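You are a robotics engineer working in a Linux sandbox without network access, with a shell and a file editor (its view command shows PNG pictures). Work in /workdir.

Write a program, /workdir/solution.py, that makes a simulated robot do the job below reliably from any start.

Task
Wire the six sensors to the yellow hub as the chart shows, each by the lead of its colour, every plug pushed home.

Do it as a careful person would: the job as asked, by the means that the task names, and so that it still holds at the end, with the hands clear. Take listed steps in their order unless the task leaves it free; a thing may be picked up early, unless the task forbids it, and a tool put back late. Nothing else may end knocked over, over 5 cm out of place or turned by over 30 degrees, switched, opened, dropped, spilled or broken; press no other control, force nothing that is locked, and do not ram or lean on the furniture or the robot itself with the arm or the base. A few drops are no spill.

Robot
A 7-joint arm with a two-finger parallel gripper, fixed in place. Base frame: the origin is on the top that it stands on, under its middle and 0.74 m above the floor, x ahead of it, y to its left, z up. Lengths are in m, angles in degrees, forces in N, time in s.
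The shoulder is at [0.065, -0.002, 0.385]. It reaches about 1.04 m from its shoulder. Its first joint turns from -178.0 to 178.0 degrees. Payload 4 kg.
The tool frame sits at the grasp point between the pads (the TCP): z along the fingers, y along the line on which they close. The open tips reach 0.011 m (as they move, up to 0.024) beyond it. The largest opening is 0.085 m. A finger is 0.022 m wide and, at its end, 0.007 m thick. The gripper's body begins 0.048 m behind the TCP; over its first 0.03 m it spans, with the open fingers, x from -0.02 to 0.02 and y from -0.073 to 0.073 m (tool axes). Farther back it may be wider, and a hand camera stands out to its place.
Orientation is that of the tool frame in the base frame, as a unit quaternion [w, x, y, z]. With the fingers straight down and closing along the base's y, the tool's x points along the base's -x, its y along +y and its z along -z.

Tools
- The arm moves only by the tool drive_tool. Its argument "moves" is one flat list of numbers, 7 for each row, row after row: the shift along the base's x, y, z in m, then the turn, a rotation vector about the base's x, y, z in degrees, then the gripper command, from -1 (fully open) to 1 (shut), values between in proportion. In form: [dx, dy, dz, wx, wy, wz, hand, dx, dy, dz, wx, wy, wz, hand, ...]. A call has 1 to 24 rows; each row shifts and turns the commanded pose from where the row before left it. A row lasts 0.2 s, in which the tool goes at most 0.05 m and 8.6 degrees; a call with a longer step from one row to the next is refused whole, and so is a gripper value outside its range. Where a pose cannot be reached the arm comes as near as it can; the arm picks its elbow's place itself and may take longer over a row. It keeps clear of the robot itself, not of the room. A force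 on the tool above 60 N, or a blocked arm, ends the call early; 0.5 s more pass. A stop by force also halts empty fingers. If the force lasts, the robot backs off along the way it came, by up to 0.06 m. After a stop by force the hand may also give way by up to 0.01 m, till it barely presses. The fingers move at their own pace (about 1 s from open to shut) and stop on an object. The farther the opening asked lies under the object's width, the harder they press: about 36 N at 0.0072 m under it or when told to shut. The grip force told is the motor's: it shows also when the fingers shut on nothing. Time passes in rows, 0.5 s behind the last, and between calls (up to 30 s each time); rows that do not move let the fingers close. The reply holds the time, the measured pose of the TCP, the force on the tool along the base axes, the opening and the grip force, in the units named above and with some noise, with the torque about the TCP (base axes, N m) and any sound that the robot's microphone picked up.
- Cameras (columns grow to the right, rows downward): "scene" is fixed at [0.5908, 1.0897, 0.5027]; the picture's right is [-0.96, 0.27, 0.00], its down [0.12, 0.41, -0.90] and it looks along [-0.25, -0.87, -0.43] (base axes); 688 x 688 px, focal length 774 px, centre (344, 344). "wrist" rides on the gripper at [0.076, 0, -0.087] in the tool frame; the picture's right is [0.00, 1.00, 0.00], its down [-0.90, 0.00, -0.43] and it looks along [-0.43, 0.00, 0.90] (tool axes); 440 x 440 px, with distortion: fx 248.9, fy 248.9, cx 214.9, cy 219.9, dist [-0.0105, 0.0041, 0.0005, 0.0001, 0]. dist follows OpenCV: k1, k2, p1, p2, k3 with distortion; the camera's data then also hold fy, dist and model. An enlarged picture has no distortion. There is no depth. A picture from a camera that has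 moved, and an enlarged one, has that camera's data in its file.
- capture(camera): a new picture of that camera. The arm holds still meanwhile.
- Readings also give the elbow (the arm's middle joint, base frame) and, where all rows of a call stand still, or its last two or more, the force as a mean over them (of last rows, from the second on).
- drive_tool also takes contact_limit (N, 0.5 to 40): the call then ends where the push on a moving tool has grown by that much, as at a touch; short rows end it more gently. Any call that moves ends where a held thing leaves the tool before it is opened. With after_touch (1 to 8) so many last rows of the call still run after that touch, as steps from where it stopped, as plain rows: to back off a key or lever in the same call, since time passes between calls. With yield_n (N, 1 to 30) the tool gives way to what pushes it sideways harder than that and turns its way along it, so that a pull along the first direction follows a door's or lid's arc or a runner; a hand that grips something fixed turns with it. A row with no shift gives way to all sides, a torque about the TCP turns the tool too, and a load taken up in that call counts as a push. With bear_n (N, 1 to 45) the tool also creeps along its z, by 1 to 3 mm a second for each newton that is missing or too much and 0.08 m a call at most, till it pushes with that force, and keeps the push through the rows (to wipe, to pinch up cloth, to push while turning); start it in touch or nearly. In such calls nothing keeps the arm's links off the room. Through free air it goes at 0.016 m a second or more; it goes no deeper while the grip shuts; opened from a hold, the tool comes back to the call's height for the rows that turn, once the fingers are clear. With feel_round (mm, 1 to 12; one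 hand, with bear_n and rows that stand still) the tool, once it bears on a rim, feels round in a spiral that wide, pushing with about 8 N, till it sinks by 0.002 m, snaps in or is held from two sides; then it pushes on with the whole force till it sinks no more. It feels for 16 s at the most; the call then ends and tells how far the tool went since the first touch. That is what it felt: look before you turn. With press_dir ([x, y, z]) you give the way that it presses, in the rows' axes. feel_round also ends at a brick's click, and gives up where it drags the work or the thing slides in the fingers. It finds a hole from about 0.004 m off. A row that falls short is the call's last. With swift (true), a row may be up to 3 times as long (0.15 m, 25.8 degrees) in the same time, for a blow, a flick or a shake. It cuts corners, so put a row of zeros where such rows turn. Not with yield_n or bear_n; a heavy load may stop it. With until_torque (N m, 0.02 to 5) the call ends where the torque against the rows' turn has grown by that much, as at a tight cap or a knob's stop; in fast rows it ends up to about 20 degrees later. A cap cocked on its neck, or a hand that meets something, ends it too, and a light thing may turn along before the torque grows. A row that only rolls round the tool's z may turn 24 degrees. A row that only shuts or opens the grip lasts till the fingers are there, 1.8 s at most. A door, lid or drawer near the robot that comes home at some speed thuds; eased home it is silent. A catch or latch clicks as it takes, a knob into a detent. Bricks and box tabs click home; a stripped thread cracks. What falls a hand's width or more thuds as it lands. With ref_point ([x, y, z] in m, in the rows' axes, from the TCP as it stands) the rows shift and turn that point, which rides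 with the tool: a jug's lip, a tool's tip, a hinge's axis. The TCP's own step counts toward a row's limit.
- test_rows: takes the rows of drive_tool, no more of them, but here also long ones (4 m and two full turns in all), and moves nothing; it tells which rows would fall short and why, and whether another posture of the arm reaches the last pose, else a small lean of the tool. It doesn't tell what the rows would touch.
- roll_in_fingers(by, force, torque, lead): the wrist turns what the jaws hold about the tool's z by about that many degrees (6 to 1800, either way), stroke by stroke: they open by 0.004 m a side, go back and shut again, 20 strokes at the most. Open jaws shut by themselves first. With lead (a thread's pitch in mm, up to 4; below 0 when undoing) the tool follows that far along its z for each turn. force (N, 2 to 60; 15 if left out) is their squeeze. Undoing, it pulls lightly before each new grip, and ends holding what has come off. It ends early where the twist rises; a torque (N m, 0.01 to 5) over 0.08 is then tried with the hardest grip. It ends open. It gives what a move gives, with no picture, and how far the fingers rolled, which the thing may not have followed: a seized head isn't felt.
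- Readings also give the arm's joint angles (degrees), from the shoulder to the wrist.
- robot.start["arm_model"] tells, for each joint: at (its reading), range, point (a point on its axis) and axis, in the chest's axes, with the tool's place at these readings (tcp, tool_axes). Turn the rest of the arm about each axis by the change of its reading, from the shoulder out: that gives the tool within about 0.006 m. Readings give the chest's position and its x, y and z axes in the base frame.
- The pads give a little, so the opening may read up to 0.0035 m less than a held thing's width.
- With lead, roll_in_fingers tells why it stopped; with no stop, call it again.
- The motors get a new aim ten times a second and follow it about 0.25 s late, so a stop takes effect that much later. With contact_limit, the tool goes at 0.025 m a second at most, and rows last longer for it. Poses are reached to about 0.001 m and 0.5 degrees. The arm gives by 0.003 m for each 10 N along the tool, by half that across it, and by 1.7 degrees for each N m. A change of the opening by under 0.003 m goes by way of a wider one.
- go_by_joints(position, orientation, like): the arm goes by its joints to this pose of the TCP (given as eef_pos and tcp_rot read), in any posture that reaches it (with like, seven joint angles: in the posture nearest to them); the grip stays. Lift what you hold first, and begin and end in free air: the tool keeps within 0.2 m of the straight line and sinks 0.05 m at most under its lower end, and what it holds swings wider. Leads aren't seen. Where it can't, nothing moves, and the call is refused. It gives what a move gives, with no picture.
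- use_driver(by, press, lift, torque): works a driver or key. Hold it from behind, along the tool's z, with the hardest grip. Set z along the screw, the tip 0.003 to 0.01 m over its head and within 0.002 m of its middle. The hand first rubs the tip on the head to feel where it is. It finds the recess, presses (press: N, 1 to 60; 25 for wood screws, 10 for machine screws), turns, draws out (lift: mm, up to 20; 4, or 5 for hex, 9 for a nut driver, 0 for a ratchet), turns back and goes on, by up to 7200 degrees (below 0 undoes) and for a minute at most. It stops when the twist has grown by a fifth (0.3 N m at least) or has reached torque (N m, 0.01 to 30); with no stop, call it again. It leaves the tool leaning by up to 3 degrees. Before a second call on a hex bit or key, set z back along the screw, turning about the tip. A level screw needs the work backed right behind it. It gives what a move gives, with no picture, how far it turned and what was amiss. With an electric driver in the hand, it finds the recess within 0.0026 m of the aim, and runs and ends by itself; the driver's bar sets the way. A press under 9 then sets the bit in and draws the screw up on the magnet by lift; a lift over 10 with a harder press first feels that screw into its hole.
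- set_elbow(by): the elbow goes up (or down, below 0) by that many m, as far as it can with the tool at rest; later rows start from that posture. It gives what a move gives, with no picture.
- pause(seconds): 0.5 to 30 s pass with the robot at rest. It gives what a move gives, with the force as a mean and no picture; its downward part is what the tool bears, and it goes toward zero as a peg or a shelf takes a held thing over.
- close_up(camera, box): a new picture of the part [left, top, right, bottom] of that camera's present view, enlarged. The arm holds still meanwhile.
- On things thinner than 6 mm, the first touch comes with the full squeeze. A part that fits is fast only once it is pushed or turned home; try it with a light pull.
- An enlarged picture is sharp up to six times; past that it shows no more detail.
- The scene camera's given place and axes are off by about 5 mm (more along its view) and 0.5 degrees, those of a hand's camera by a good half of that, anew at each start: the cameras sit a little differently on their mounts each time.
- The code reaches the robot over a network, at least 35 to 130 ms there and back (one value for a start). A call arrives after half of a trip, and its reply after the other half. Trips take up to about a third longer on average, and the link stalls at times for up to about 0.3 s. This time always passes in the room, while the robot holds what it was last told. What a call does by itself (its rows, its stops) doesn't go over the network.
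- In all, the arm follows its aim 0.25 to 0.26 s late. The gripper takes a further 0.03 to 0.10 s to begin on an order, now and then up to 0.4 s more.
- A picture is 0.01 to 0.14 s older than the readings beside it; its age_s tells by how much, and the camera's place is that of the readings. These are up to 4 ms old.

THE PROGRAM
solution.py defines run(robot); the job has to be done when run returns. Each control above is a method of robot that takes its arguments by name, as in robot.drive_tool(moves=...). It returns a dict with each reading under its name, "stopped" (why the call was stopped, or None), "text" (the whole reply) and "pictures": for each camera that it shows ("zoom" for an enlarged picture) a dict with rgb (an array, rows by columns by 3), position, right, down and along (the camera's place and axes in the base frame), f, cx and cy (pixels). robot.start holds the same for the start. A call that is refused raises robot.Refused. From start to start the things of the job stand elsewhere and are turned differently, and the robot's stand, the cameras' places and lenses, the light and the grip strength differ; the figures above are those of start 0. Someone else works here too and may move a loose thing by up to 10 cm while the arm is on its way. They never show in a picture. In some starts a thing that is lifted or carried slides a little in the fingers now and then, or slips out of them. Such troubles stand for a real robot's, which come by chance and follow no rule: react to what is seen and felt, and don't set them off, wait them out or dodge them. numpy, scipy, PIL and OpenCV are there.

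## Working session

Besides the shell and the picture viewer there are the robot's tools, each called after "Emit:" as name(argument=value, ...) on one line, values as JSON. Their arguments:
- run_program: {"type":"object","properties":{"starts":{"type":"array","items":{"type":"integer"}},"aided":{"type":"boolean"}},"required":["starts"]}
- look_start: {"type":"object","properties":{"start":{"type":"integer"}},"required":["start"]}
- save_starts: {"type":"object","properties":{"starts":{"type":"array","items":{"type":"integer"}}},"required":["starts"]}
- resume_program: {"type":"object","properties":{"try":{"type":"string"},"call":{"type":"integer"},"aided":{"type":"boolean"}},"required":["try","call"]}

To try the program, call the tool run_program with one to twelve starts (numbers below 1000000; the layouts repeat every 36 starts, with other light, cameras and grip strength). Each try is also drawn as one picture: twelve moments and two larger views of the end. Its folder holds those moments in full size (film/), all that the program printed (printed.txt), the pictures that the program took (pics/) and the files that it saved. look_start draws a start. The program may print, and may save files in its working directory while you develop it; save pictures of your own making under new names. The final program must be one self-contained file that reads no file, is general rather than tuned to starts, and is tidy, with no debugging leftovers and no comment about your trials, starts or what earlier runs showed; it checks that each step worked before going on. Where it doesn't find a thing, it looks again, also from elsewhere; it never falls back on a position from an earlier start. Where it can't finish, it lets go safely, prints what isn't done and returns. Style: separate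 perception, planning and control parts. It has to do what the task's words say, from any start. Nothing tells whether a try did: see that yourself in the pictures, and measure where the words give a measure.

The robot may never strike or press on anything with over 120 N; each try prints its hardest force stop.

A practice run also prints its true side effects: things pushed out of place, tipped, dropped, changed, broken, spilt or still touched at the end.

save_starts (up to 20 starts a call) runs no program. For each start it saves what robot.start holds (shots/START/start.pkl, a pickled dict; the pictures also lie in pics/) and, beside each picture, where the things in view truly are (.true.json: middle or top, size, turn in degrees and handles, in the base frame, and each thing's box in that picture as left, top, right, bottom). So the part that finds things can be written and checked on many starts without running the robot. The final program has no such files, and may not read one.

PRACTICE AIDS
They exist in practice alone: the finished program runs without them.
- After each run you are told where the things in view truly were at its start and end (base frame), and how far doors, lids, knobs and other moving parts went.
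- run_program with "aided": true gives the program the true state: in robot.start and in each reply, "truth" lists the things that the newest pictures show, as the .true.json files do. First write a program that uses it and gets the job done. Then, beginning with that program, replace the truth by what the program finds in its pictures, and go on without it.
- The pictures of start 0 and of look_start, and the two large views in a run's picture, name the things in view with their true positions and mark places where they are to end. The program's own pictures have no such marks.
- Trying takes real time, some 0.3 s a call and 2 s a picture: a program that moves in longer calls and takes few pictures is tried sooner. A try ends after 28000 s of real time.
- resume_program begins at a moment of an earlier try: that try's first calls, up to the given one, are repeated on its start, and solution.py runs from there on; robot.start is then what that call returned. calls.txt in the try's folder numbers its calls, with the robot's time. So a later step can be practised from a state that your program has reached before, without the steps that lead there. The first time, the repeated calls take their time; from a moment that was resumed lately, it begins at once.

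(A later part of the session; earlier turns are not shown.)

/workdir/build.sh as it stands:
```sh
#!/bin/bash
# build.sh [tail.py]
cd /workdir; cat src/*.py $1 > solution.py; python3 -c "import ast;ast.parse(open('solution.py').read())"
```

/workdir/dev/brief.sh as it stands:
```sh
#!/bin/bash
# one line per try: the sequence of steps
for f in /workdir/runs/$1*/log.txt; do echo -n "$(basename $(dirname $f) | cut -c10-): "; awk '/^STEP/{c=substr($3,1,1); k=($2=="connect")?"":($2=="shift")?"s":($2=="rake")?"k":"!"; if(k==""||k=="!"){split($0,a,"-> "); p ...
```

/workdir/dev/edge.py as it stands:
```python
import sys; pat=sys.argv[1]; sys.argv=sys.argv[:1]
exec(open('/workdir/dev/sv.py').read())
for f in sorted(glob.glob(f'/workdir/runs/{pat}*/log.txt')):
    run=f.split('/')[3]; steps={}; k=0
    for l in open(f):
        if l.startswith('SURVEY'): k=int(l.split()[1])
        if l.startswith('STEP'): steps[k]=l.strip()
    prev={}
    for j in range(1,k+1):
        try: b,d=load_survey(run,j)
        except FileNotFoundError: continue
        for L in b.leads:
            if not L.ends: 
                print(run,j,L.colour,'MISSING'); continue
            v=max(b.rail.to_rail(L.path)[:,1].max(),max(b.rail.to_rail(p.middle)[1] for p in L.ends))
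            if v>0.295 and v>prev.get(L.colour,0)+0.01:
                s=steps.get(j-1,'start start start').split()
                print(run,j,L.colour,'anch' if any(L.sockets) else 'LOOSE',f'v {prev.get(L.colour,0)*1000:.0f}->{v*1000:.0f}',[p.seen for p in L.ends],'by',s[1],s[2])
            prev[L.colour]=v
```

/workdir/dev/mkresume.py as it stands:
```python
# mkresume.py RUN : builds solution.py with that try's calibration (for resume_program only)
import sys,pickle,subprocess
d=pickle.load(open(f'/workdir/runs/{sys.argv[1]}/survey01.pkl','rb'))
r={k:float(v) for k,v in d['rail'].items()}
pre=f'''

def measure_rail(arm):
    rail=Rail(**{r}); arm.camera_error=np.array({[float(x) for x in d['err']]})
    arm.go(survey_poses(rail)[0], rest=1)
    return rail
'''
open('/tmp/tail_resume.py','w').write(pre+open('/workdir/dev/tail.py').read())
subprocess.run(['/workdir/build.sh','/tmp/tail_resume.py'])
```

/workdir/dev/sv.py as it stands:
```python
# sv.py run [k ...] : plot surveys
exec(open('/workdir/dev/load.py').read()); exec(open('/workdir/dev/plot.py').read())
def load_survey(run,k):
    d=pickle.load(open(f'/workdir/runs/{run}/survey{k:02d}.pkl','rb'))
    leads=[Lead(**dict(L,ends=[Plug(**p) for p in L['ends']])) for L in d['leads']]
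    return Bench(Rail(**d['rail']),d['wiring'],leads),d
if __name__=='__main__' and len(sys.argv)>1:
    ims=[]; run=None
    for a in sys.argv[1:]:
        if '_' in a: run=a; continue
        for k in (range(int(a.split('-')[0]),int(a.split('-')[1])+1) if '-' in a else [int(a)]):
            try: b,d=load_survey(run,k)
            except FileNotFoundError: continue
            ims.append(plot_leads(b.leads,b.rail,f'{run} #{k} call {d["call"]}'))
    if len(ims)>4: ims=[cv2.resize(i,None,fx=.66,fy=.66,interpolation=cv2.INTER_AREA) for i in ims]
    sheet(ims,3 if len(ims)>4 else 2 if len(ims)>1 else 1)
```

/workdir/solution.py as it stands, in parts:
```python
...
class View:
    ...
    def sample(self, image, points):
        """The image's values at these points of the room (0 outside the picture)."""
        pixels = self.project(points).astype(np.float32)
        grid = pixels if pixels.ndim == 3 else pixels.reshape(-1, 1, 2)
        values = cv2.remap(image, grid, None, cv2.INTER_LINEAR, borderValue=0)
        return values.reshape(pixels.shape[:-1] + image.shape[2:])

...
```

View /workdir/v/a.jpg

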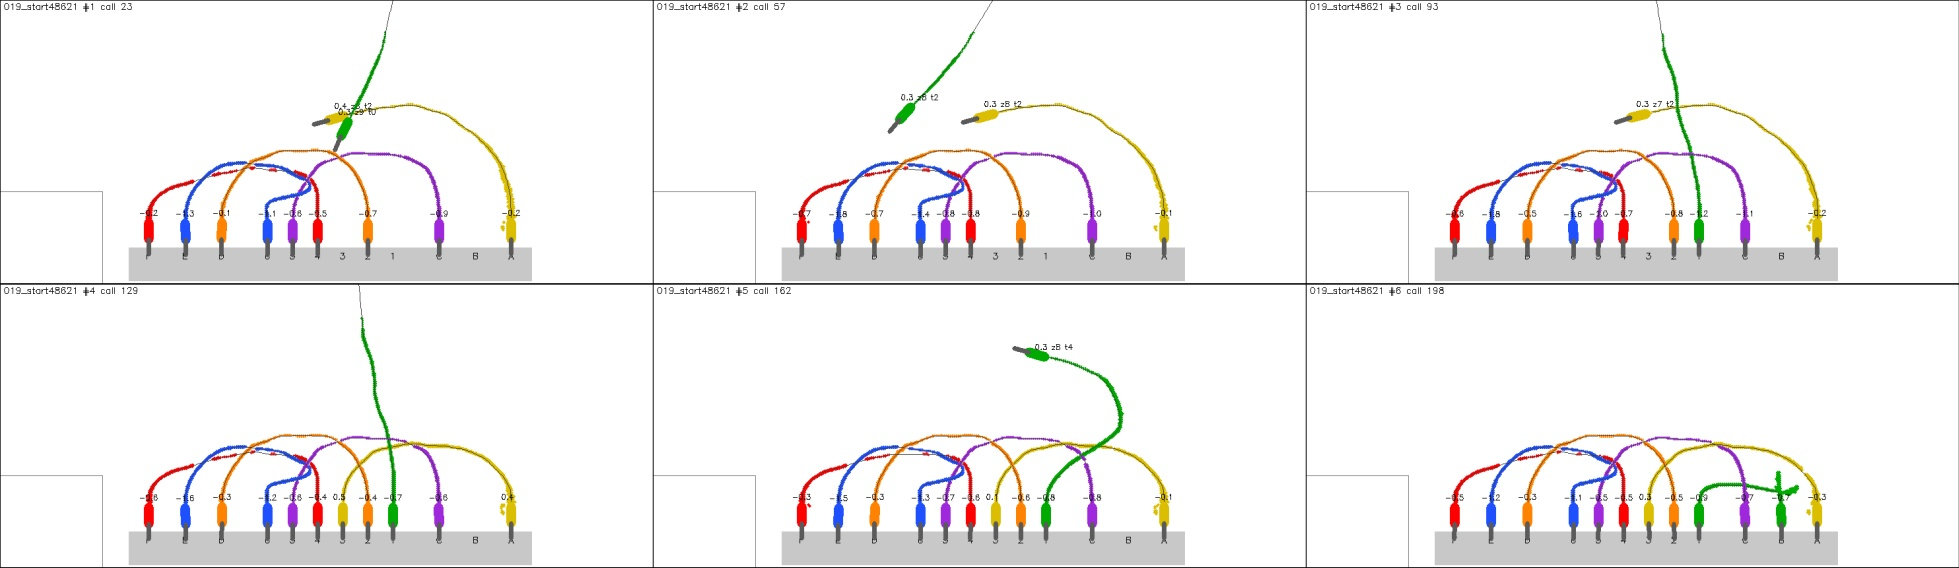

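```bash
cd /workdir; grep -c "rail=Rail" solution.py; python3 -c "
import random; random.seed(6)
print([36*random.randrange(400,27000)+k for k in range(24,36)])"
```

```text
0
[950280, 691297, 109466, 586575, 913564, 323021, 57846, 14935, 186152, 796317, 706246, 569159]
```

Emit:
run_program(starts=[950280,691297,109466,586575,913564,323021,57846,14935,186152,796317,706246,569159])

```text
start 950280: the program ran to its end; ended at 1086 s after 685 calls; force stops 0; side effects: none; picture: runs/020_start950280/film.png
truly, at the start (base frame, m): yellow lead middle [0.556, 0.413, 0.003]; yellow plug middle [0.76, 0.408, 0.008], turned 85.0 degrees; yellow plug middle [0.351, 0.421, 0.008], turned 85.0 degrees; green lead middle [0.537, 0.492, 0.003]; green plug middle [0.741, 0.487, 0.008], turned 85.0 degrees; green plug middle [0.333, 0.5, 0.008], turned 84.0 degrees; purple lead middle [0.68, 0.322, 0.004]; purple plug middle [0.88, 0.286, 0.008], turned 81.0 degrees; purple plug middle [0.484, 0.377, 0.008], turned 167.0 degrees; orange lead middle [0.408, 0.467, 0.003]; orange plug middle [0.612, 0.449, 0.008], turned 81.0 degrees; orange plug middle [0.205, 0.488, 0.008], turned 81.0 degrees; blue lead middle [0.547, 0.319, 0.008]; blue plug middle [0.747, 0.343, 0.008], turned -80.0 degrees; blue plug middle [0.349, 0.351, 0.008], turned 73.0 degrees; red lead middle [0.489, 0.336, 0.003]
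truly, at the end (base frame, m): yellow lead middle [0.667, 0.342, 0.029]; yellow plug middle [0.795, 0.256, 0.045], turned 1.0 degrees; yellow plug middle [0.539, 0.256, 0.045], turned 14.0 degrees; green lead middle [0.678, 0.362, 0.025]; green plug middle [0.74, 0.256, 0.045], turned -1.0 degrees; green plug middle [0.615, 0.256, 0.045], turned 171.0 degrees; purple lead middle [0.57, 0.348, 0.021]; purple plug middle [0.684, 0.256, 0.045], turned 1.0 degrees; purple plug middle [0.463, 0.256, 0.045], turned 90.0 degrees; orange lead middle [0.466, 0.35, 0.027]; orange plug middle [0.577, 0.256, 0.045], turned 4.0 degrees; orange plug middle [0.355, 0.256, 0.045], turned 145.0 degrees; blue lead middle [0.361, 0.361, 0.024]; blue plug middle [0.425, 0.256, 0.045], turned -180.0 degrees; blue plug middle [0.3, 0.256, 0.045], turned 180.0 degrees; red lead middle [0.371, 0.34, 0.024]
All twelve plugs are home.
surveys 18 calls 685 real 1300

start 691297: the program ran to its end; ended at 1266 s after 834 calls; force stops 0; side effects: none; picture: runs/020_start691297/film.png
truly, at the start (base frame, m): yellow lead middle [0.602, 0.423, 0.006]; yellow plug middle [0.806, 0.421, 0.008], turned 90.0 degrees; yellow plug middle [0.398, 0.419, 0.008], turned -89.0 degrees; green lead middle [0.528, 0.437, 0.005]; green plug middle [0.726, 0.393, 0.008], turned -98.0 degrees; green plug middle [0.338, 0.51, 0.008], turned 71.0 degrees; purple lead middle [0.638, 0.37, 0.003]; purple plug middle [0.841, 0.39, 0.008], turned 93.0 degrees; purple plug middle [0.434, 0.351, 0.008], turned 93.0 degrees; orange lead middle [0.53, 0.453, 0.003]; orange plug middle [0.732, 0.45, 0.008], turned 86.0 degrees; orange plug middle [0.326, 0.441, 0.008], turned 90.0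 degrees; blue lead middle [0.386, 0.292, 0.003]; blue plug middle [0.591, 0.288, 0.008], turned 84.0 degrees; blue plug middle [0.182, 0.299, 0.008], turned 84.0 degrees; red lead middle [0.448, 0.405, 0.003]
truly, at the end (base frame, m): yellow lead middle [0.662, 0.339, 0.031]; yellow plug middle [0.795, 0.256, 0.046], turned 2.0 degrees; yellow plug middle [0.539, 0.256, 0.045], turned -1.0 degrees; green lead middle [0.673, 0.361, 0.024]; green plug middle [0.74, 0.256, 0.045], turned -178.0 degrees; green plug middle [0.615, 0.256, 0.045], turned 180.0 degrees; purple lead middle [0.571, 0.351, 0.026]; purple plug middle [0.685, 0.256, 0.045], turned -179.0 degrees; purple plug middle [0.463, 0.256, 0.045], turned 82.0 degrees; orange lead middle [0.466, 0.351, 0.03]; orange plug middle [0.577, 0.256, 0.045], turned -113.0 degrees; orange plug middle [0.355, 0.256, 0.045], turned -45.0 degrees; blue lead middle [0.359, 0.36, 0.022]; blue plug middle [0.425, 0.256, 0.045], turned 180.0 degrees; blue plug middle [0.3, 0.256, 0.045], turned -102.0 degrees; red lead middle [0.374, 0.343, 0.031]
All twelve plugs are home.
surveys 22 calls 834 real 1549

start 109466: the program ran to its end; ended at 1069 s after 717 calls; force stops 0; side effects: none; picture: runs/020_start109466/film.png
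truly, at the start (base frame, m): yellow lead middle [0.489, 0.341, 0.003]; yellow plug middle [0.692, 0.356, 0.008], turned 90.0 degrees; yellow plug middle [0.284, 0.329, 0.008], turned 90.0 degrees; green lead middle [0.563, 0.31, 0.003]; green plug middle [0.768, 0.313, 0.008], turned 87.0 degrees; green plug middle [0.359, 0.31, 0.008], turned 87.0 degrees; purple lead middle [0.519, 0.216, 0.003]; purple plug middle [0.721, 0.189, 0.008], turned 78.0 degrees; purple plug middle [0.316, 0.245, 0.008], turned 79.0 degrees; orange lead middle [0.348, 0.384, 0.003]; orange plug middle [0.548, 0.426, 0.008], turned 98.0 degrees; orange plug middle [0.147, 0.345, 0.008], turned 98.0 degrees; blue lead middle [0.435, 0.199, 0.004]; blue plug middle [0.638, 0.177, 0.008], turned 76.0 degrees; blue plug middle [0.231, 0.215, 0.008], turned 143.0 degrees; red lead middle [0.334, 0.212, 0.003]
truly, at the end (base frame, m): yellow lead middle [0.617, 0.242, 0.027]; yellow plug middle [0.745, 0.156, 0.045], turned 2.0 degrees; yellow plug middle [0.489, 0.156, 0.045], turned -12.0 degrees; green lead middle [0.627, 0.261, 0.023]; green plug middle [0.69, 0.156, 0.045], turned -13.0 degrees; green plug middle [0.565, 0.156, 0.045], turned -1.0 degrees; purple lead middle [0.55, 0.235, 0.031]; purple plug middle [0.635, 0.156, 0.045], turned -2.0 degrees; purple plug middle [0.413, 0.156, 0.045], turned -137.0 degrees; orange lead middle [0.416, 0.251, 0.029]; orange plug middle [0.527, 0.156, 0.045], turned -157.0 degrees; orange plug middle [0.305, 0.156, 0.045], turned -14.0 degrees; blue lead middle [0.312, 0.261, 0.023]; blue plug middle [0.375, 0.156, 0.045], turned 179.0 degrees; blue plug middle [0.25, 0.156, 0.045], turned 1.0 degrees; red lead middle [0.321, 0.24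, 0.02]
All twelve plugs are home.
surveys 17 calls 717 real 1224

start 586575: the program ran to its end; ended at 881 s after 578 calls; force stops 0; side effects: none; picture: runs/020_start586575/film.png
truly, at the start (base frame, m): yellow lead middle [0.526, 0.421, 0.003]; yellow plug middle [0.729, 0.393, 0.008], turned 71.0 degrees; yellow plug middle [0.327, 0.465, 0.008], turned 63.0 degrees; green lead middle [0.56, 0.49, 0.003]; green plug middle [0.764, 0.476, 0.008], turned 82.0 degrees; green plug middle [0.356, 0.507, 0.008], turned 82.0 degrees; purple lead middle [0.505, 0.322, 0.003]; purple plug middle [0.708, 0.35, 0.008], turned 91.0 degrees; purple plug middle [0.302, 0.3, 0.008], turned 88.0 degrees; orange lead middle [0.49, 0.475, 0.003]; orange plug middle [0.694, 0.464, 0.008], turned 83.0 degrees; orange plug middle [0.285, 0.489, 0.008], turned 83.0 degrees; blue lead middle [0.364, 0.293, 0.003]; blue plug middle [0.567, 0.317, 0.008], turned 92.0 degrees; blue plug middle [0.16, 0.272, 0.008], turned 92.0 degrees; red lead middle [0.382, 0.424, 0.003]
truly, at the end (base frame, m): yellow lead middle [0.617, 0.342, 0.028]; yellow plug middle [0.745, 0.256, 0.045], turned 0.0 degrees; yellow plug middle [0.489, 0.256, 0.045], turned -86.0 degrees; green lead middle [0.627, 0.362, 0.024]; green plug middle [0.69, 0.256, 0.045], turned 178.0 degrees; green plug middle [0.565, 0.256, 0.045], turned 45.0 degrees; purple lead middle [0.51, 0.345, 0.024]; purple plug middle [0.635, 0.256, 0.045], turned -87.0 degrees; purple plug middle [0.413, 0.256, 0.045], turned -1.0 degrees; orange lead middle [0.415, 0.351, 0.029]; orange plug middle [0.527, 0.256, 0.045], turned 171.0 degrees; orange plug middle [0.305, 0.256, 0.045], turned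 163.0 degrees; blue lead middle [0.339, 0.349, 0.022]; blue plug middle [0.375, 0.256, 0.045], turned -173.0 degrees; blue plug middle [0.25, 0.256, 0.045], turned -1.0 degrees; red lead middle [0.322, 0.344, 0.03]
All twelve plugs are home.
surveys 14 calls 578 real 1048

start 913564: the program ran to its end; ended at 1294 s after 795 calls; force stops 0; side effects: none; picture: runs/020_start913564/film.png
truly, at the start (base frame, m): yellow lead middle [0.571, 0.423, 0.003]; yellow plug middle [0.775, 0.437, 0.008], turned 90.0 degrees; yellow plug middle [0.367, 0.412, 0.008], turned 90.0 degrees; green lead middle [0.562, 0.497, 0.003]; green plug middle [0.766, 0.481, 0.008], turned 82.0 degrees; green plug middle [0.359, 0.517, 0.008], turned 81.0 degrees; purple lead middle [0.522, 0.355, 0.003]; purple plug middle [0.725, 0.376, 0.008], turned 92.0 degrees; purple plug middle [0.318, 0.337, 0.008], turned 92.0 degrees; orange lead middle [0.471, 0.474, 0.003]; orange plug middle [0.675, 0.463, 0.008], turned 83.0 degrees; orange plug middle [0.267, 0.488, 0.008], turned 83.0 degrees; blue lead middle [0.469, 0.294, 0.003]; blue plug middle [0.673, 0.31, 0.008], turned 98.0 degrees; blue plug middle [0.265, 0.281, 0.008], turned 96.0 degrees; red lead middle [0.391, 0.292, 0.005]
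truly, at the end (base frame, m): yellow lead middle [0.665, 0.343, 0.029]; yellow plug middle [0.795, 0.256, 0.046], turned 11.0 degrees; yellow plug middle [0.539, 0.256, 0.045], turned 124.0 degrees; green lead middle [0.665, 0.36, 0.026]; green plug middle [0.74, 0.256, 0.045], turned 180.0 degrees; green plug middle [0.615, 0.256, 0.045], turned -2.0 degrees; purple lead middle [0.567, 0.347, 0.021]; purple plug middle [0.685, 0.256, 0.045], turned -67.0 degrees; purple plug middle [0.463, 0.256, 0.045], turned 173.0 degrees; orange lead middle [0.466, 0.349, 0.024]; orange plug middle [0.577, 0.256, 0.045], turned 170.0 degrees; orange plug middle [0.355, 0.256, 0.045], turned 0.0 degrees; blue lead middle [0.391, 0.346, 0.023]; blue plug middle [0.425, 0.256, 0.045], turned 129.0 degrees; blue plug middle [0.3, 0.256, 0.045], turned -180.0 degrees; red lead middle [0.352, 0.332, 0.031]
All twelve plugs are home.
surveys 21 calls 795 real 1458

start 323021: the program ran to its end; ended at 998 s after 649 calls; force stops 0; side effects: none; picture: runs/020_start323021/film.png
truly, at the start (base frame, m): yellow lead middle [0.532, 0.384, 0.003]; yellow plug middle [0.736, 0.394, 0.008], turned 89.0 degrees; yellow plug middle [0.328, 0.376, 0.008], turned 89.0 degrees; green lead middle [0.604, 0.459, 0.003]; green plug middle [0.809, 0.465, 0.008], turned 88.0 degrees; green plug middle [0.4, 0.456, 0.008], turned 87.0 degrees; purple lead middle [0.693, 0.213, 0.003]; purple plug middle [0.897, 0.221, 0.008], turned 78.0 degrees; purple plug middle [0.489, 0.2, 0.008], turned 85.0 degrees; orange lead middle [0.434, 0.43, 0.003]; orange plug middle [0.637, 0.404, 0.008], turned 79.0 degrees; orange plug middle [0.232, 0.458, 0.008], turned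 79.0 degrees; blue lead middle [0.543, 0.289, 0.003]; blue plug middle [0.748, 0.287, 0.008], turned 85.0 degrees; blue plug middle [0.339, 0.295, 0.008], turned 85.0 degrees; red lead middle [0.357, 0.235, 0.003]
truly, at the end (base frame, m): yellow lead middle [0.667, 0.292, 0.028]; yellow plug middle [0.795, 0.206, 0.045], turned -1.0 degrees; yellow plug middle [0.539, 0.206, 0.045], turned 18.0 degrees; green lead middle [0.678, 0.312, 0.024]; green plug middle [0.74, 0.206, 0.045], turned -177.0 degrees; green plug middle [0.615, 0.206, 0.045], turned -118.0 degrees; purple lead middle [0.572, 0.3, 0.023]; purple plug middle [0.685, 0.206, 0.045], turned 180.0 degrees; purple plug middle [0.463, 0.206, 0.045], turned 170.0 degrees; orange lead middle [0.465, 0.301, 0.03]; orange plug middle [0.577, 0.206, 0.045], turned -19.0 degrees; orange plug middle [0.355, 0.206, 0.045], turned 80.0 degrees; blue lead middle [0.363, 0.311, 0.023]; blue plug middle [0.425, 0.206, 0.045], turned 41.0 degrees; blue plug middle [0.3, 0.206, 0.045], turned 10.0 degrees; red lead middle [0.374, 0.292, 0.022]
All twelve plugs are home.
surveys 16 calls 649 real 1103

start 57846: the program ran to its end; ended at 963 s after 601 calls; force stops 0; side effects: none; picture: runs/020_start57846/film.png
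truly, at the start (base frame, m): yellow lead middle [0.474, 0.308, 0.003]; yellow plug middle [0.678, 0.313, 0.008], turned 87.0 degrees; yellow plug middle [0.269, 0.306, 0.008], turned 87.0 degrees; green lead middle [0.586, 0.416, 0.003]; green plug middle [0.789, 0.423, 0.008], turned 91.0 degrees; green plug middle [0.385, 0.445, 0.008], turned 70.0 degrees; purple lead middle [0.552, 0.259, 0.003]; purple plug middle [0.756, 0.281, 0.008], turned 92.0 degrees; purple plug middle [0.349, 0.239, 0.008], turned 92.0 degrees; orange lead middle [0.352, 0.387, 0.003]; orange plug middle [0.553, 0.349, 0.008], turned 78.0 degrees; orange plug middle [0.152, 0.426, 0.008], turned 78.0 degrees; blue lead middle [0.355, 0.199, 0.003]; blue plug middle [0.559, 0.181, 0.008], turned 80.0 degrees; blue plug middle [0.151, 0.221, 0.008], turned 80.0 degrees; red lead middle [0.363, 0.26, 0.003]
truly, at the end (base frame, m): yellow lead middle [0.617, 0.243, 0.027]; yellow plug middle [0.745, 0.156, 0.045], turned -20.0 degrees; yellow plug middle [0.489, 0.156, 0.045], turned 179.0 degrees; green lead middle [0.624, 0.261, 0.023]; green plug middle [0.69, 0.156, 0.045], turned 68.0 degrees; green plug middle [0.565, 0.156, 0.045], turned 172.0 degrees; purple lead middle [0.518, 0.248, 0.023]; purple plug middle [0.635, 0.156, 0.045], turned -29.0 degrees; purple plug middle [0.413, 0.156, 0.045], turned -179.0 degrees; orange lead middle [0.415, 0.252, 0.031]; orange plug middle [0.527, 0.156, 0.045], turned 131.0 degrees; orange plug middle [0.305, 0.156, 0.045], turned 128.0 degrees; blue lead middle [0.346, 0.247, 0.027]; blue plug middle [0.375, 0.156, 0.045], turned -1.0 degrees; blue plug middle [0.25, 0.156, 0.045], turned 0.0 degrees; red lead middle [0.323, 0.243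, 0.032]
All twelve plugs are home.
surveys 15 calls 601 real 1080

start 14935: the program ran to its end; ended at 1131 s after 749 calls; force stops 0; side effects: none; picture: runs/020_start14935/film.png
truly, at the start (base frame, m): yellow lead middle [0.546, 0.376, 0.003]; yellow plug middle [0.75, 0.362, 0.008], turned 82.0 degrees; yellow plug middle [0.342, 0.392, 0.008], turned 82.0 degrees; green lead middle [0.595, 0.461, 0.003]; green plug middle [0.799, 0.452, 0.008], turned 84.0 degrees; green plug middle [0.391, 0.472, 0.008], turned 83.0 degrees; purple lead middle [0.482, 0.248, 0.004]; purple plug middle [0.685, 0.267, 0.008], turned 78.0 degrees; purple plug middle [0.282, 0.207, 0.008], turned -164.0 degrees; orange lead middle [0.46, 0.422, 0.003]; orange plug middle [0.664, 0.414, 0.008], turned 84.0 degrees; orange plug middle [0.255, 0.433, 0.008], turned 84.0 degrees; blue lead middle [0.368, 0.242, 0.004]; blue plug middle [0.568, 0.275, 0.008], turned 107.0 degrees; blue plug middle [0.166, 0.237, 0.008], turned -99.0 degrees; red lead middle [0.407, 0.354, 0.003]
truly, at the end (base frame, m): yellow lead middle [0.617, 0.292, 0.028]; yellow plug middle [0.745, 0.206, 0.045], turned 3.0 degrees; yellow plug middle [0.489, 0.206, 0.045], turned 138.0 degrees; green lead middle [0.625, 0.312, 0.024]; green plug middle [0.69, 0.206, 0.045], turned 114.0 degrees; green plug middle [0.565, 0.206, 0.045], turned 7.0 degrees; purple lead middle [0.506, 0.292, 0.027]; purple plug middle [0.634, 0.206, 0.045], turned -145.0 degrees; purple plug middle [0.413, 0.206, 0.045], turned -180.0 degrees; orange lead middle [0.415, 0.301, 0.032]; orange plug middle [0.527, 0.206, 0.045], turned 43.0 degrees; orange plug middle [0.305, 0.206,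 0.045], turned 177.0 degrees; blue lead middle [0.341, 0.293, 0.025]; blue plug middle [0.375, 0.206, 0.045], turned 0.0 degrees; blue plug middle [0.25, 0.206, 0.045], turned -4.0 degrees; red lead middle [0.32, 0.294, 0.03]
All twelve plugs are home.
surveys 19 calls 749 real 1268

start 186152: the program ran to its end; ended at 967 s after 632 calls; force stops 0; side effects: none; picture: runs/020_start186152/film.png
truly, at the start (base frame, m): yellow lead middle [0.614, 0.426, 0.003]; yellow plug middle [0.818, 0.441, 0.008], turned 90.0 degrees; yellow plug middle [0.41, 0.415, 0.008], turned 90.0 degrees; green lead middle [0.542, 0.515, 0.003]; green plug middle [0.746, 0.521, 0.008], turned 88.0 degrees; green plug middle [0.337, 0.512, 0.008], turned 93.0 degrees; purple lead middle [0.49, 0.334, 0.003]; purple plug middle [0.694, 0.337, 0.008], turned 87.0 degrees; purple plug middle [0.285, 0.334, 0.008], turned 87.0 degrees; orange lead middle [0.339, 0.487, 0.003]; orange plug middle [0.54, 0.521, 0.008], turned -169.0 degrees; orange plug middle [0.136, 0.459, 0.008], turned 95.0 degrees; blue lead middle [0.406, 0.288, 0.003]; blue plug middle [0.61, 0.293, 0.008], turned 86.0 degrees; blue plug middle [0.201, 0.287, 0.008], turned 87.0 degrees; red lead middle [0.436, 0.387, 0.003]
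truly, at the end (base frame, m): yellow lead middle [0.611, 0.342, 0.027]; yellow plug middle [0.745, 0.256, 0.045], turned -179.0 degrees; yellow plug middle [0.489, 0.256, 0.045], turned 179.0 degrees; green lead middle [0.626, 0.362, 0.024]; green plug middle [0.69, 0.256, 0.045], turned 15.0 degrees; green plug middle [0.565, 0.256, 0.045], turned 64.0 degrees; purple lead middle [0.516, 0.347, 0.022]; purple plug middle [0.635, 0.256, 0.045], turned -36.0 degrees; purple plug middle [0.413, 0.256, 0.045], turned 151.0 degrees; orange lead middle [0.415, 0.351, 0.03]; orange plug middle [0.527, 0.256, 0.045], turned 117.0 degrees; orange plug middle [0.305, 0.256, 0.045], turned 143.0 degrees; blue lead middle [0.345, 0.347, 0.026]; blue plug middle [0.375, 0.256, 0.045], turned -52.0 degrees; blue plug middle [0.25, 0.256, 0.045], turned 3.0 degrees; red lead middle [0.323, 0.344, 0.03]
All twelve plugs are home.
surveys 16 calls 632 real 1159

start 796317: the program ran to its end; ended at 926 s after 597 calls; force stops 0; side effects: none; picture: runs/020_start796317/film.png
truly, at the start (base frame, m): yellow lead middle [0.522, 0.23, 0.003]; yellow plug middle [0.724, 0.263, 0.008], turned 100.0 degrees; yellow plug middle [0.32, 0.199, 0.008], turned 105.0 degrees; green lead middle [0.629, 0.37, 0.003]; green plug middle [0.834, 0.375, 0.008], turned 88.0 degrees; green plug middle [0.425, 0.368, 0.008], turned 87.0 degrees; purple lead middle [0.535, 0.261, 0.004]; purple plug middle [0.734, 0.22, 0.008], turned 98.0 degrees; purple plug middle [0.332, 0.272, 0.008], turned 96.0 degrees; orange lead middle [0.472, 0.328, 0.003]; orange plug middle [0.676, 0.314, 0.008], turned 82.0 degrees; orange plug middle [0.268, 0.346, 0.008], turned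 82.0 degrees; blue lead middle [0.421, 0.171, 0.003]; blue plug middle [0.626, 0.157, 0.008], turned 82.0 degrees; blue plug middle [0.218, 0.187, 0.008], turned 82.0 degrees; red lead middle [0.383, 0.231, 0.005]
truly, at the end (base frame, m): yellow lead middle [0.667, 0.192, 0.028]; yellow plug middle [0.795, 0.106, 0.045], turned 0.0 degrees; yellow plug middle [0.539, 0.106, 0.045], turned 163.0 degrees; green lead middle [0.663, 0.208, 0.026]; green plug middle [0.74, 0.106, 0.045], turned 11.0 degrees; green plug middle [0.615, 0.106, 0.045], turned 176.0 degrees; purple lead middle [0.572, 0.199, 0.024]; purple plug middle [0.685, 0.106, 0.045], turned -158.0 degrees; purple plug middle [0.463, 0.106, 0.045], turned 0.0 degrees; orange lead middle [0.465, 0.201, 0.029]; orange plug middle [0.577, 0.106, 0.045], turned 99.0 degrees; orange plug middle [0.355, 0.106, 0.045], turned 68.0 degrees; blue lead middle [0.363, 0.21, 0.022]; blue plug middle [0.425, 0.106, 0.045], turned -58.0 degrees; blue plug middle [0.3, 0.106, 0.045], turned 160.0 degrees; red lead middle [0.373, 0.19, 0.026]
All twelve plugs are home.
surveys 15 calls 597 real 1107

start 706246: the program ran to its end; ended at 1203 s after 782 calls; force stops 0; side effects: none; picture: runs/020_start706246/film.png
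truly, at the start (base frame, m): yellow lead middle [0.635, 0.267, 0.003]; yellow plug middle [0.84, 0.267, 0.008], turned 86.0 degrees; yellow plug middle [0.431, 0.27, 0.008], turned 86.0 degrees; green lead middle [0.668, 0.357, 0.003]; green plug middle [0.873, 0.352, 0.008], turned 85.0 degrees; green plug middle [0.464, 0.365, 0.008], turned 84.0 degrees; purple lead middle [0.518, 0.15, 0.003]; purple plug middle [0.722, 0.167, 0.008], turned 87.0 degrees; purple plug middle [0.314, 0.132, 0.008], turned 87.0 degrees; orange lead middle [0.407, 0.337, 0.003]; orange plug middle [0.61, 0.317, 0.008], turned 80.0 degrees; orange plug middle [0.204, 0.359, 0.008], turned 81.0 degrees; blue lead middle [0.426, 0.111, 0.003]; blue plug middle [0.631, 0.112, 0.008], turned 74.0 degrees; blue plug middle [0.222, 0.114, 0.008], turned 77.0 degrees; red lead middle [0.34, 0.174, 0.005]
truly, at the end (base frame, m): yellow lead middle [0.667, 0.192, 0.028]; yellow plug middle [0.795, 0.106, 0.045], turned 0.0 degrees; yellow plug middle [0.539, 0.106, 0.045], turned 57.0 degrees; green lead middle [0.673, 0.212, 0.024]; green plug middle [0.74, 0.106, 0.045], turned -62.0 degrees; green plug middle [0.615, 0.106, 0.045], turned 163.0 degrees; purple lead middle [0.563, 0.197, 0.024]; purple plug middle [0.685, 0.106, 0.044], turned -96.0 degrees; purple plug middle [0.463, 0.106, 0.045], turned -180.0 degrees; orange lead middle [0.465, 0.201, 0.03]; orange plug middle [0.577, 0.106, 0.045], turned 79.0 degrees; orange plug middle [0.355, 0.106, 0.045], turned -165.0 degrees; blue lead middle [0.391, 0.198, 0.023]; blue plug middle [0.425, 0.106, 0.045], turned -147.0 degrees; blue plug middle [0.3, 0.106, 0.045], turned 4.0 degrees; red lead middle [0.373, 0.195,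 0.033]
yellow lead: there is no room to grip the plug; looking again
All twelve plugs are home.
surveys 21 calls 782 real 1363

start 569159: the program ran to its end; ended at 1078 s after 673 calls; force stops 0; side effects: none; picture: runs/020_start569159/film.png
truly, at the start (base frame, m): yellow lead middle [0.683, 0.31, 0.003]; yellow plug middle [0.887, 0.302, 0.008], turned 85.0 degrees; yellow plug middle [0.478, 0.321, 0.008], turned 85.0 degrees; green lead middle [0.533, 0.391, 0.003]; green plug middle [0.737, 0.401, 0.008], turned 89.0 degrees; green plug middle [0.328, 0.384, 0.008], turned 88.0 degrees; purple lead middle [0.672, 0.175, 0.003]; purple plug middle [0.876, 0.179, 0.008], turned 86.0 degrees; purple plug middle [0.469, 0.157, 0.008], turned 99.0 degrees; orange lead middle [0.436, 0.405, 0.003]; orange plug middle [0.639, 0.426, 0.008], turned 92.0 degrees; orange plug middle [0.232, 0.387, 0.008], turned 92.0 degrees; blue lead middle [0.532, 0.253, 0.003]; blue plug middle [0.732, 0.295, 0.008], turned 96.0 degrees; blue plug middle [0.331, 0.213, 0.008], turned 97.0 degrees; red lead middle [0.412, 0.187, 0.003]
truly, at the end (base frame, m): yellow lead middle [0.666, 0.243, 0.028]; yellow plug middle [0.795, 0.156, 0.045], turned -179.0 degrees; yellow plug middle [0.539, 0.156, 0.045], turned 64.0 degrees; green lead middle [0.678, 0.262, 0.025]; green plug middle [0.74, 0.156, 0.045], turned 3.0 degrees; green plug middle [0.615, 0.156, 0.045], turned 44.0 degrees; purple lead middle [0.573, 0.249, 0.024]; purple plug middle [0.685, 0.156, 0.045], turned 124.0 degrees; purple plug middle [0.463, 0.156, 0.045], turned -3.0 degrees; orange lead middle [0.466, 0.251, 0.029]; orange plug middle [0.577, 0.156, 0.045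], turned -59.0 degrees; orange plug middle [0.355, 0.156, 0.045], turned -29.0 degrees; blue lead middle [0.362, 0.261, 0.022]; blue plug middle [0.425, 0.156, 0.045], turned -168.0 degrees; blue plug middle [0.3, 0.156, 0.045], turned 26.0 degrees; red lead middle [0.372, 0.238, 0.019]
All twelve plugs are home.
surveys 18 calls 673 real 1181
```

```bash
cd /workdir; cp -r src /tmp/src_020; dev/brief.sh 020; python3 dev/edge.py 020 | head; grep -l -E "thud|pop|left the tool" runs/0{15,16,20}*/log.txt; ./build.sh; python3 dev/tidy.py; wc solution.py; grep -nE "open\(|import |pickle|print\(|truth|time\." solution.py; grep -n "#" solution.py | grep -v -- "-----" | grep -vE "^[0-9]+:[.#]{6}  " | cut -c1-150; tail -c 200 solution.py | cat -A | tail -4
```

```text
109466:  bE s:b b6 rF r4 pC s:p[shake][shake] p5 yA y3 gB s:g g1 o2 oD !pC
14935:  pC k:p p5 bE s:b s:b rF r4 k:b b6 yA y3 oD o2 g1 s:g gB !pC
186152:  bE b6 pC p5 rF k:r r4 y3 s:y yA oD o2 g1 s:g gB
323021:  bE b6 r4 rF k:p s:p p5 pC yA y3 o2 oD g1 s:g gB
569159:  bE b6 k:p s:p p5 pC rF r4 y3 s:y yA o2 s:o k:o oD gB g1
57846:  bE b6 pC p5 rF k:r r4 yA y3 o2 oD g1 s:g gB
586575:  pC p5 bE b6 rF r4 yA y3 oD o2 g1 s:g gB
691297:  bE b6 s:p s:p s:p p5 k:p pC rF s:r r4 gB g1 y3 s:y oD o2 k:y s:y yA(2) !gB
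706246:  pC p5 k:b s:b bE k:b k:b b6 rF r4 y3 yA[X] s:y yA o2 oD g1 s:g gB !r4
796317:  bE b6 pC p5 rF r4 yA k:y y3 o2 oD g1 s:g gB
913564:  rF k:r r4 pC p5 s:b b6 s:b[shake] s:b bE oD o2 y3 s:y yA s:g g1 s:g s:g gB
950280:  p5 pC rF s:r s:r s:r r4 bE s:b b6 o2 oD yA y3 s:g gB g1
020_start57846 1 green LOOSE v 0->303 [np.True_, np.True_] by start start
runs/016_start48621/log.txt
unused top: ['run']
 1840 10926 92775 solution.py
7:from dataclasses import dataclass, replace
8:from functools import lru_cache
9:from itertools import islice, product
11:import cv2
12:import numpy as np
13:from scipy import ndimage, optimize, sparse, stats
14:from scipy.spatial import cKDTree
15:from scipy.spatial.transform import Rotation
1627:                    print(f"{steps[0].plug.colour} lead: {mishap}; looking again")
1836:        print("All twelve plugs are home.")
1840:        print(f"Stopped: {trouble}.  Not done: {', '.join(job.undone()) if job else 'all six leads'}.")
18:# The things and the robot (lengths in m)
20:# Rail frame: u runs along the rail from sensor F to sensor A, v out of the
21:# socket faces, z up from the bench; the origin lies under the hub face's middle.
32:# The part of the bench where the leads may lie, and the step in which cables are traced.
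35:# A plug's parts, as distances back from its tip; pushed home, it is in by HOME_DEPTH.
39:# The coloured boot: distance from the tip, radius, and the radius's change with that distance.
43:# The plug's circular edges, and points on its flanks: distance from the tip, and radius.
48:# Shares of red, green and blue in each lead's colour and in the bench's wood.
153:# Perception: pictures and colours
223:# Perception: the rail and its sockets
337:# Perception: the chart
379:    ink = cv2.resize(np.float32([[dot == "#" for dot in row] for row in rows]), (16, 36), interpolation=cv2.INTER_AREA)
409:# Perception: colours of the leads
474:# Perception: plugs
692:# Perception: whole leads
698:    cable: np.ndarray   # all points found along the cable's middle
699:    path: np.ndarray    # the cable's course in even steps, from the first end to the second
700:    ends: list          # its two plugs, or none if it is not in view
701:    sockets: list       # for each end the socket that it sticks in, or None
849:# Planning: reach and poses
952:# Planning: room for the hand
1072:# Planning: grips
1194:# Planning: the next step
1440:# Control: the arm
1533:# Control: getting to know the bench
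1577:# Control: the job
1580:# The push at which a move among the leads ends; a plug needs 10 N to be pulled out.
1582:# Where to try next, sideways and up, when the tip meets the socket's face instead of its hole.
1584:# A tight cable can hold a latched plug this far out, however often it is pushed.
1599:        self.filled = set()     # the sockets that hold their plugs
1600:        self.unsure = set()     # those of them whose plugs may not be home
1601:        self.pushed_again = []  # the sockets whose plugs have had another full push
1602:        self.tried = []         # the steps since a plug last went home
    except (Trouble, robot.Refused) as trouble:$
        if job:$
            job.withdraw()$
        print(f"Stopped: {trouble}.  Not done: {', '.join(job.undone()) if job else 'all six leads'}.")$
```

```bash
cd /workdir; ./build.sh; wc -l solution.py; python3 dev/tidy.py; diff <(cat src/*.py) solution.py && echo same; ls runs | tail -15; free -g; df -h /workdir | tail -1
```

```text
1840 solution.py
unused top: ['run']
same
017_start48621
018_start48621
019_start48621
020_start109466
020_start14935
020_start186152
020_start323021
020_start569159
020_start57846
020_start586575
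020_start691297
020_start706246
020_start796317
020_start913564
020_start950280
               total        used        free      shared  buff/cache   available
Mem:               3           0           3           0           0           3
Swap:              0           0           0
/dev/vda        252G  7.7G   74G  10% /
```

```bash
cd /workdir; python3 -c "
import random
r=random.SystemRandom()
used=set(range(36))|{1008,2017,3026,4035,5044,6053,7062,8071,9080,10089,11098,12107,749208,315733,889430,437343,952432,828881,887202,783559,639668,48621,563674,929759,950280,691297,109466,586575,913564,323021,57846,14935,186152,796317,706246,569159}
want=[21,13,0,5,17]
want+=r.sample([l for l in range(36) if l not in want],7)
out=[]
for l in want:
    while True:
        n=r.randrange(100,27000)*36+l
        if n not in used: break
    out.append(n)
print(out,[n%36 for n in out])
"; python3 -c "import ast;ast.parse(open('solution.py').read());print('ok')"; tail -60 solution.py
```

```text
[617205, 518305, 34776, 775409, 962513, 13924, 422181, 494032, 372788, 536209, 875623, 824102] [21, 13, 0, 5, 17, 28, 9, 4, 8, 25, 31, 26]
ok
            arm.go(arm.aim.moved(0.2 * (self.picked_at.position - arm.aim.position) * [1, 1, 0]))
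        arm.go(arm.aim.at_height(step.goal.position[2]), step=0.005, contact_limit=0.5 * GENTLE)
        arm.set_opening(grip.opening)

    def rake(self, step):
        """Sets the shut fingers down on the lead, or behind it, and draws it over the bench."""
        arm, grip = self.arm, step.grip
        offset = spot_offset(step.plug.colour, grip, self.look_closely(replace(grip, opening=RELEASE_OPENING)))
        pose = grip.pose.moved(offset) if self.bench.fits(grip.pose.moved(offset), 0.0) else grip.pose
        arm.set_opening(0.0)
        arm.reach(pose.drawn_back(0.015), contact_limit=GENTLE)
        arm.settle(pose.drawn_back(0.015), tries=3)
        floor = pose.at_height(FINGER_REACH * -pose.axes[2, 2] + 0.0005)
        touched = not arm.go(floor, step=0.003, contact_limit=4)
        options = dict(bear_n=6) if touched else dict(contact_limit=GENTLE)
        arm.go(arm.aim.moved(step.goal.position - grip.pose.position), step=0.006, **options)
        arm.aim = arm.pose

    def withdraw(self):
        """Lays down what the fingers may still hold, and lifts the hand clear."""
        arm = self.arm
        if arm.opening == 0 and arm.width > 0.001:
            self.put_back()
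        arm.go(arm.aim.drawn_back(0.04), contact_limit=GENTLE)
        if 0 < arm.opening < LEAVING_OPENING and self.bench.fits(arm.aim, LEAVING_OPENING):
            arm.opening = LEAVING_OPENING
        for limit, swing in ((5, 40), (5, -80), (8, 40), (12, 0), (20, 0), (35, 0), (35, 0)):
            if arm.go(within_reach(arm.aim.at_height(max(CLEAR_Z, arm.aim.position[2]))), contact_limit=limit):
                return
            self.shake_off(swing)

    def put_back(self):
        """Returns the held lead to where it was picked up."""
        arm, above = self.arm, self.picked_at.drawn_back(0.03)
        if np.linalg.norm(arm.pose.position - self.picked_at.position) > 0.04:
            arm.go(*carry_poses(arm.aim, above), above, step=0.02, contact_limit=2 * GENTLE)
        arm.go(arm.aim.at_height(self.picked_at.position[2] + 0.001), step=0.005, contact_limit=GENTLE)
        arm.set_opening(arm.width + 0.012)

    def shake_off(self, swing):
        """Slackens a cable that hangs on the hand, and lets it slip off by turning and working the fingers."""
        arm, height = self.arm, self.arm.aim.position[2]
        slack = within_reach(arm.aim.moved(0.03 * self.rail.outward).at_height(max(height - 0.04, min(height, 0.115))))
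        for pose in (slack, replace(slack, yaw=slack.yaw + swing)):
            if self.bench.fits(pose, arm.opening):
                arm.go(pose, contact_limit=GENTLE)
        if self.bench.fits(arm.aim, FULL_OPENING):
            arm.set_opening(RELEASE_OPENING if arm.opening == FULL_OPENING else FULL_OPENING)


def run(robot):
    job = None
    try:
        job = Job(Arm(robot))
        job.work()
        print("All twelve plugs are home.")
    except (Trouble, robot.Refused) as trouble:
        if job:
            job.withdraw()
        print(f"Stopped: {trouble}.  Not done: {', '.join(job.undone()) if job else 'all six leads'}.")
```

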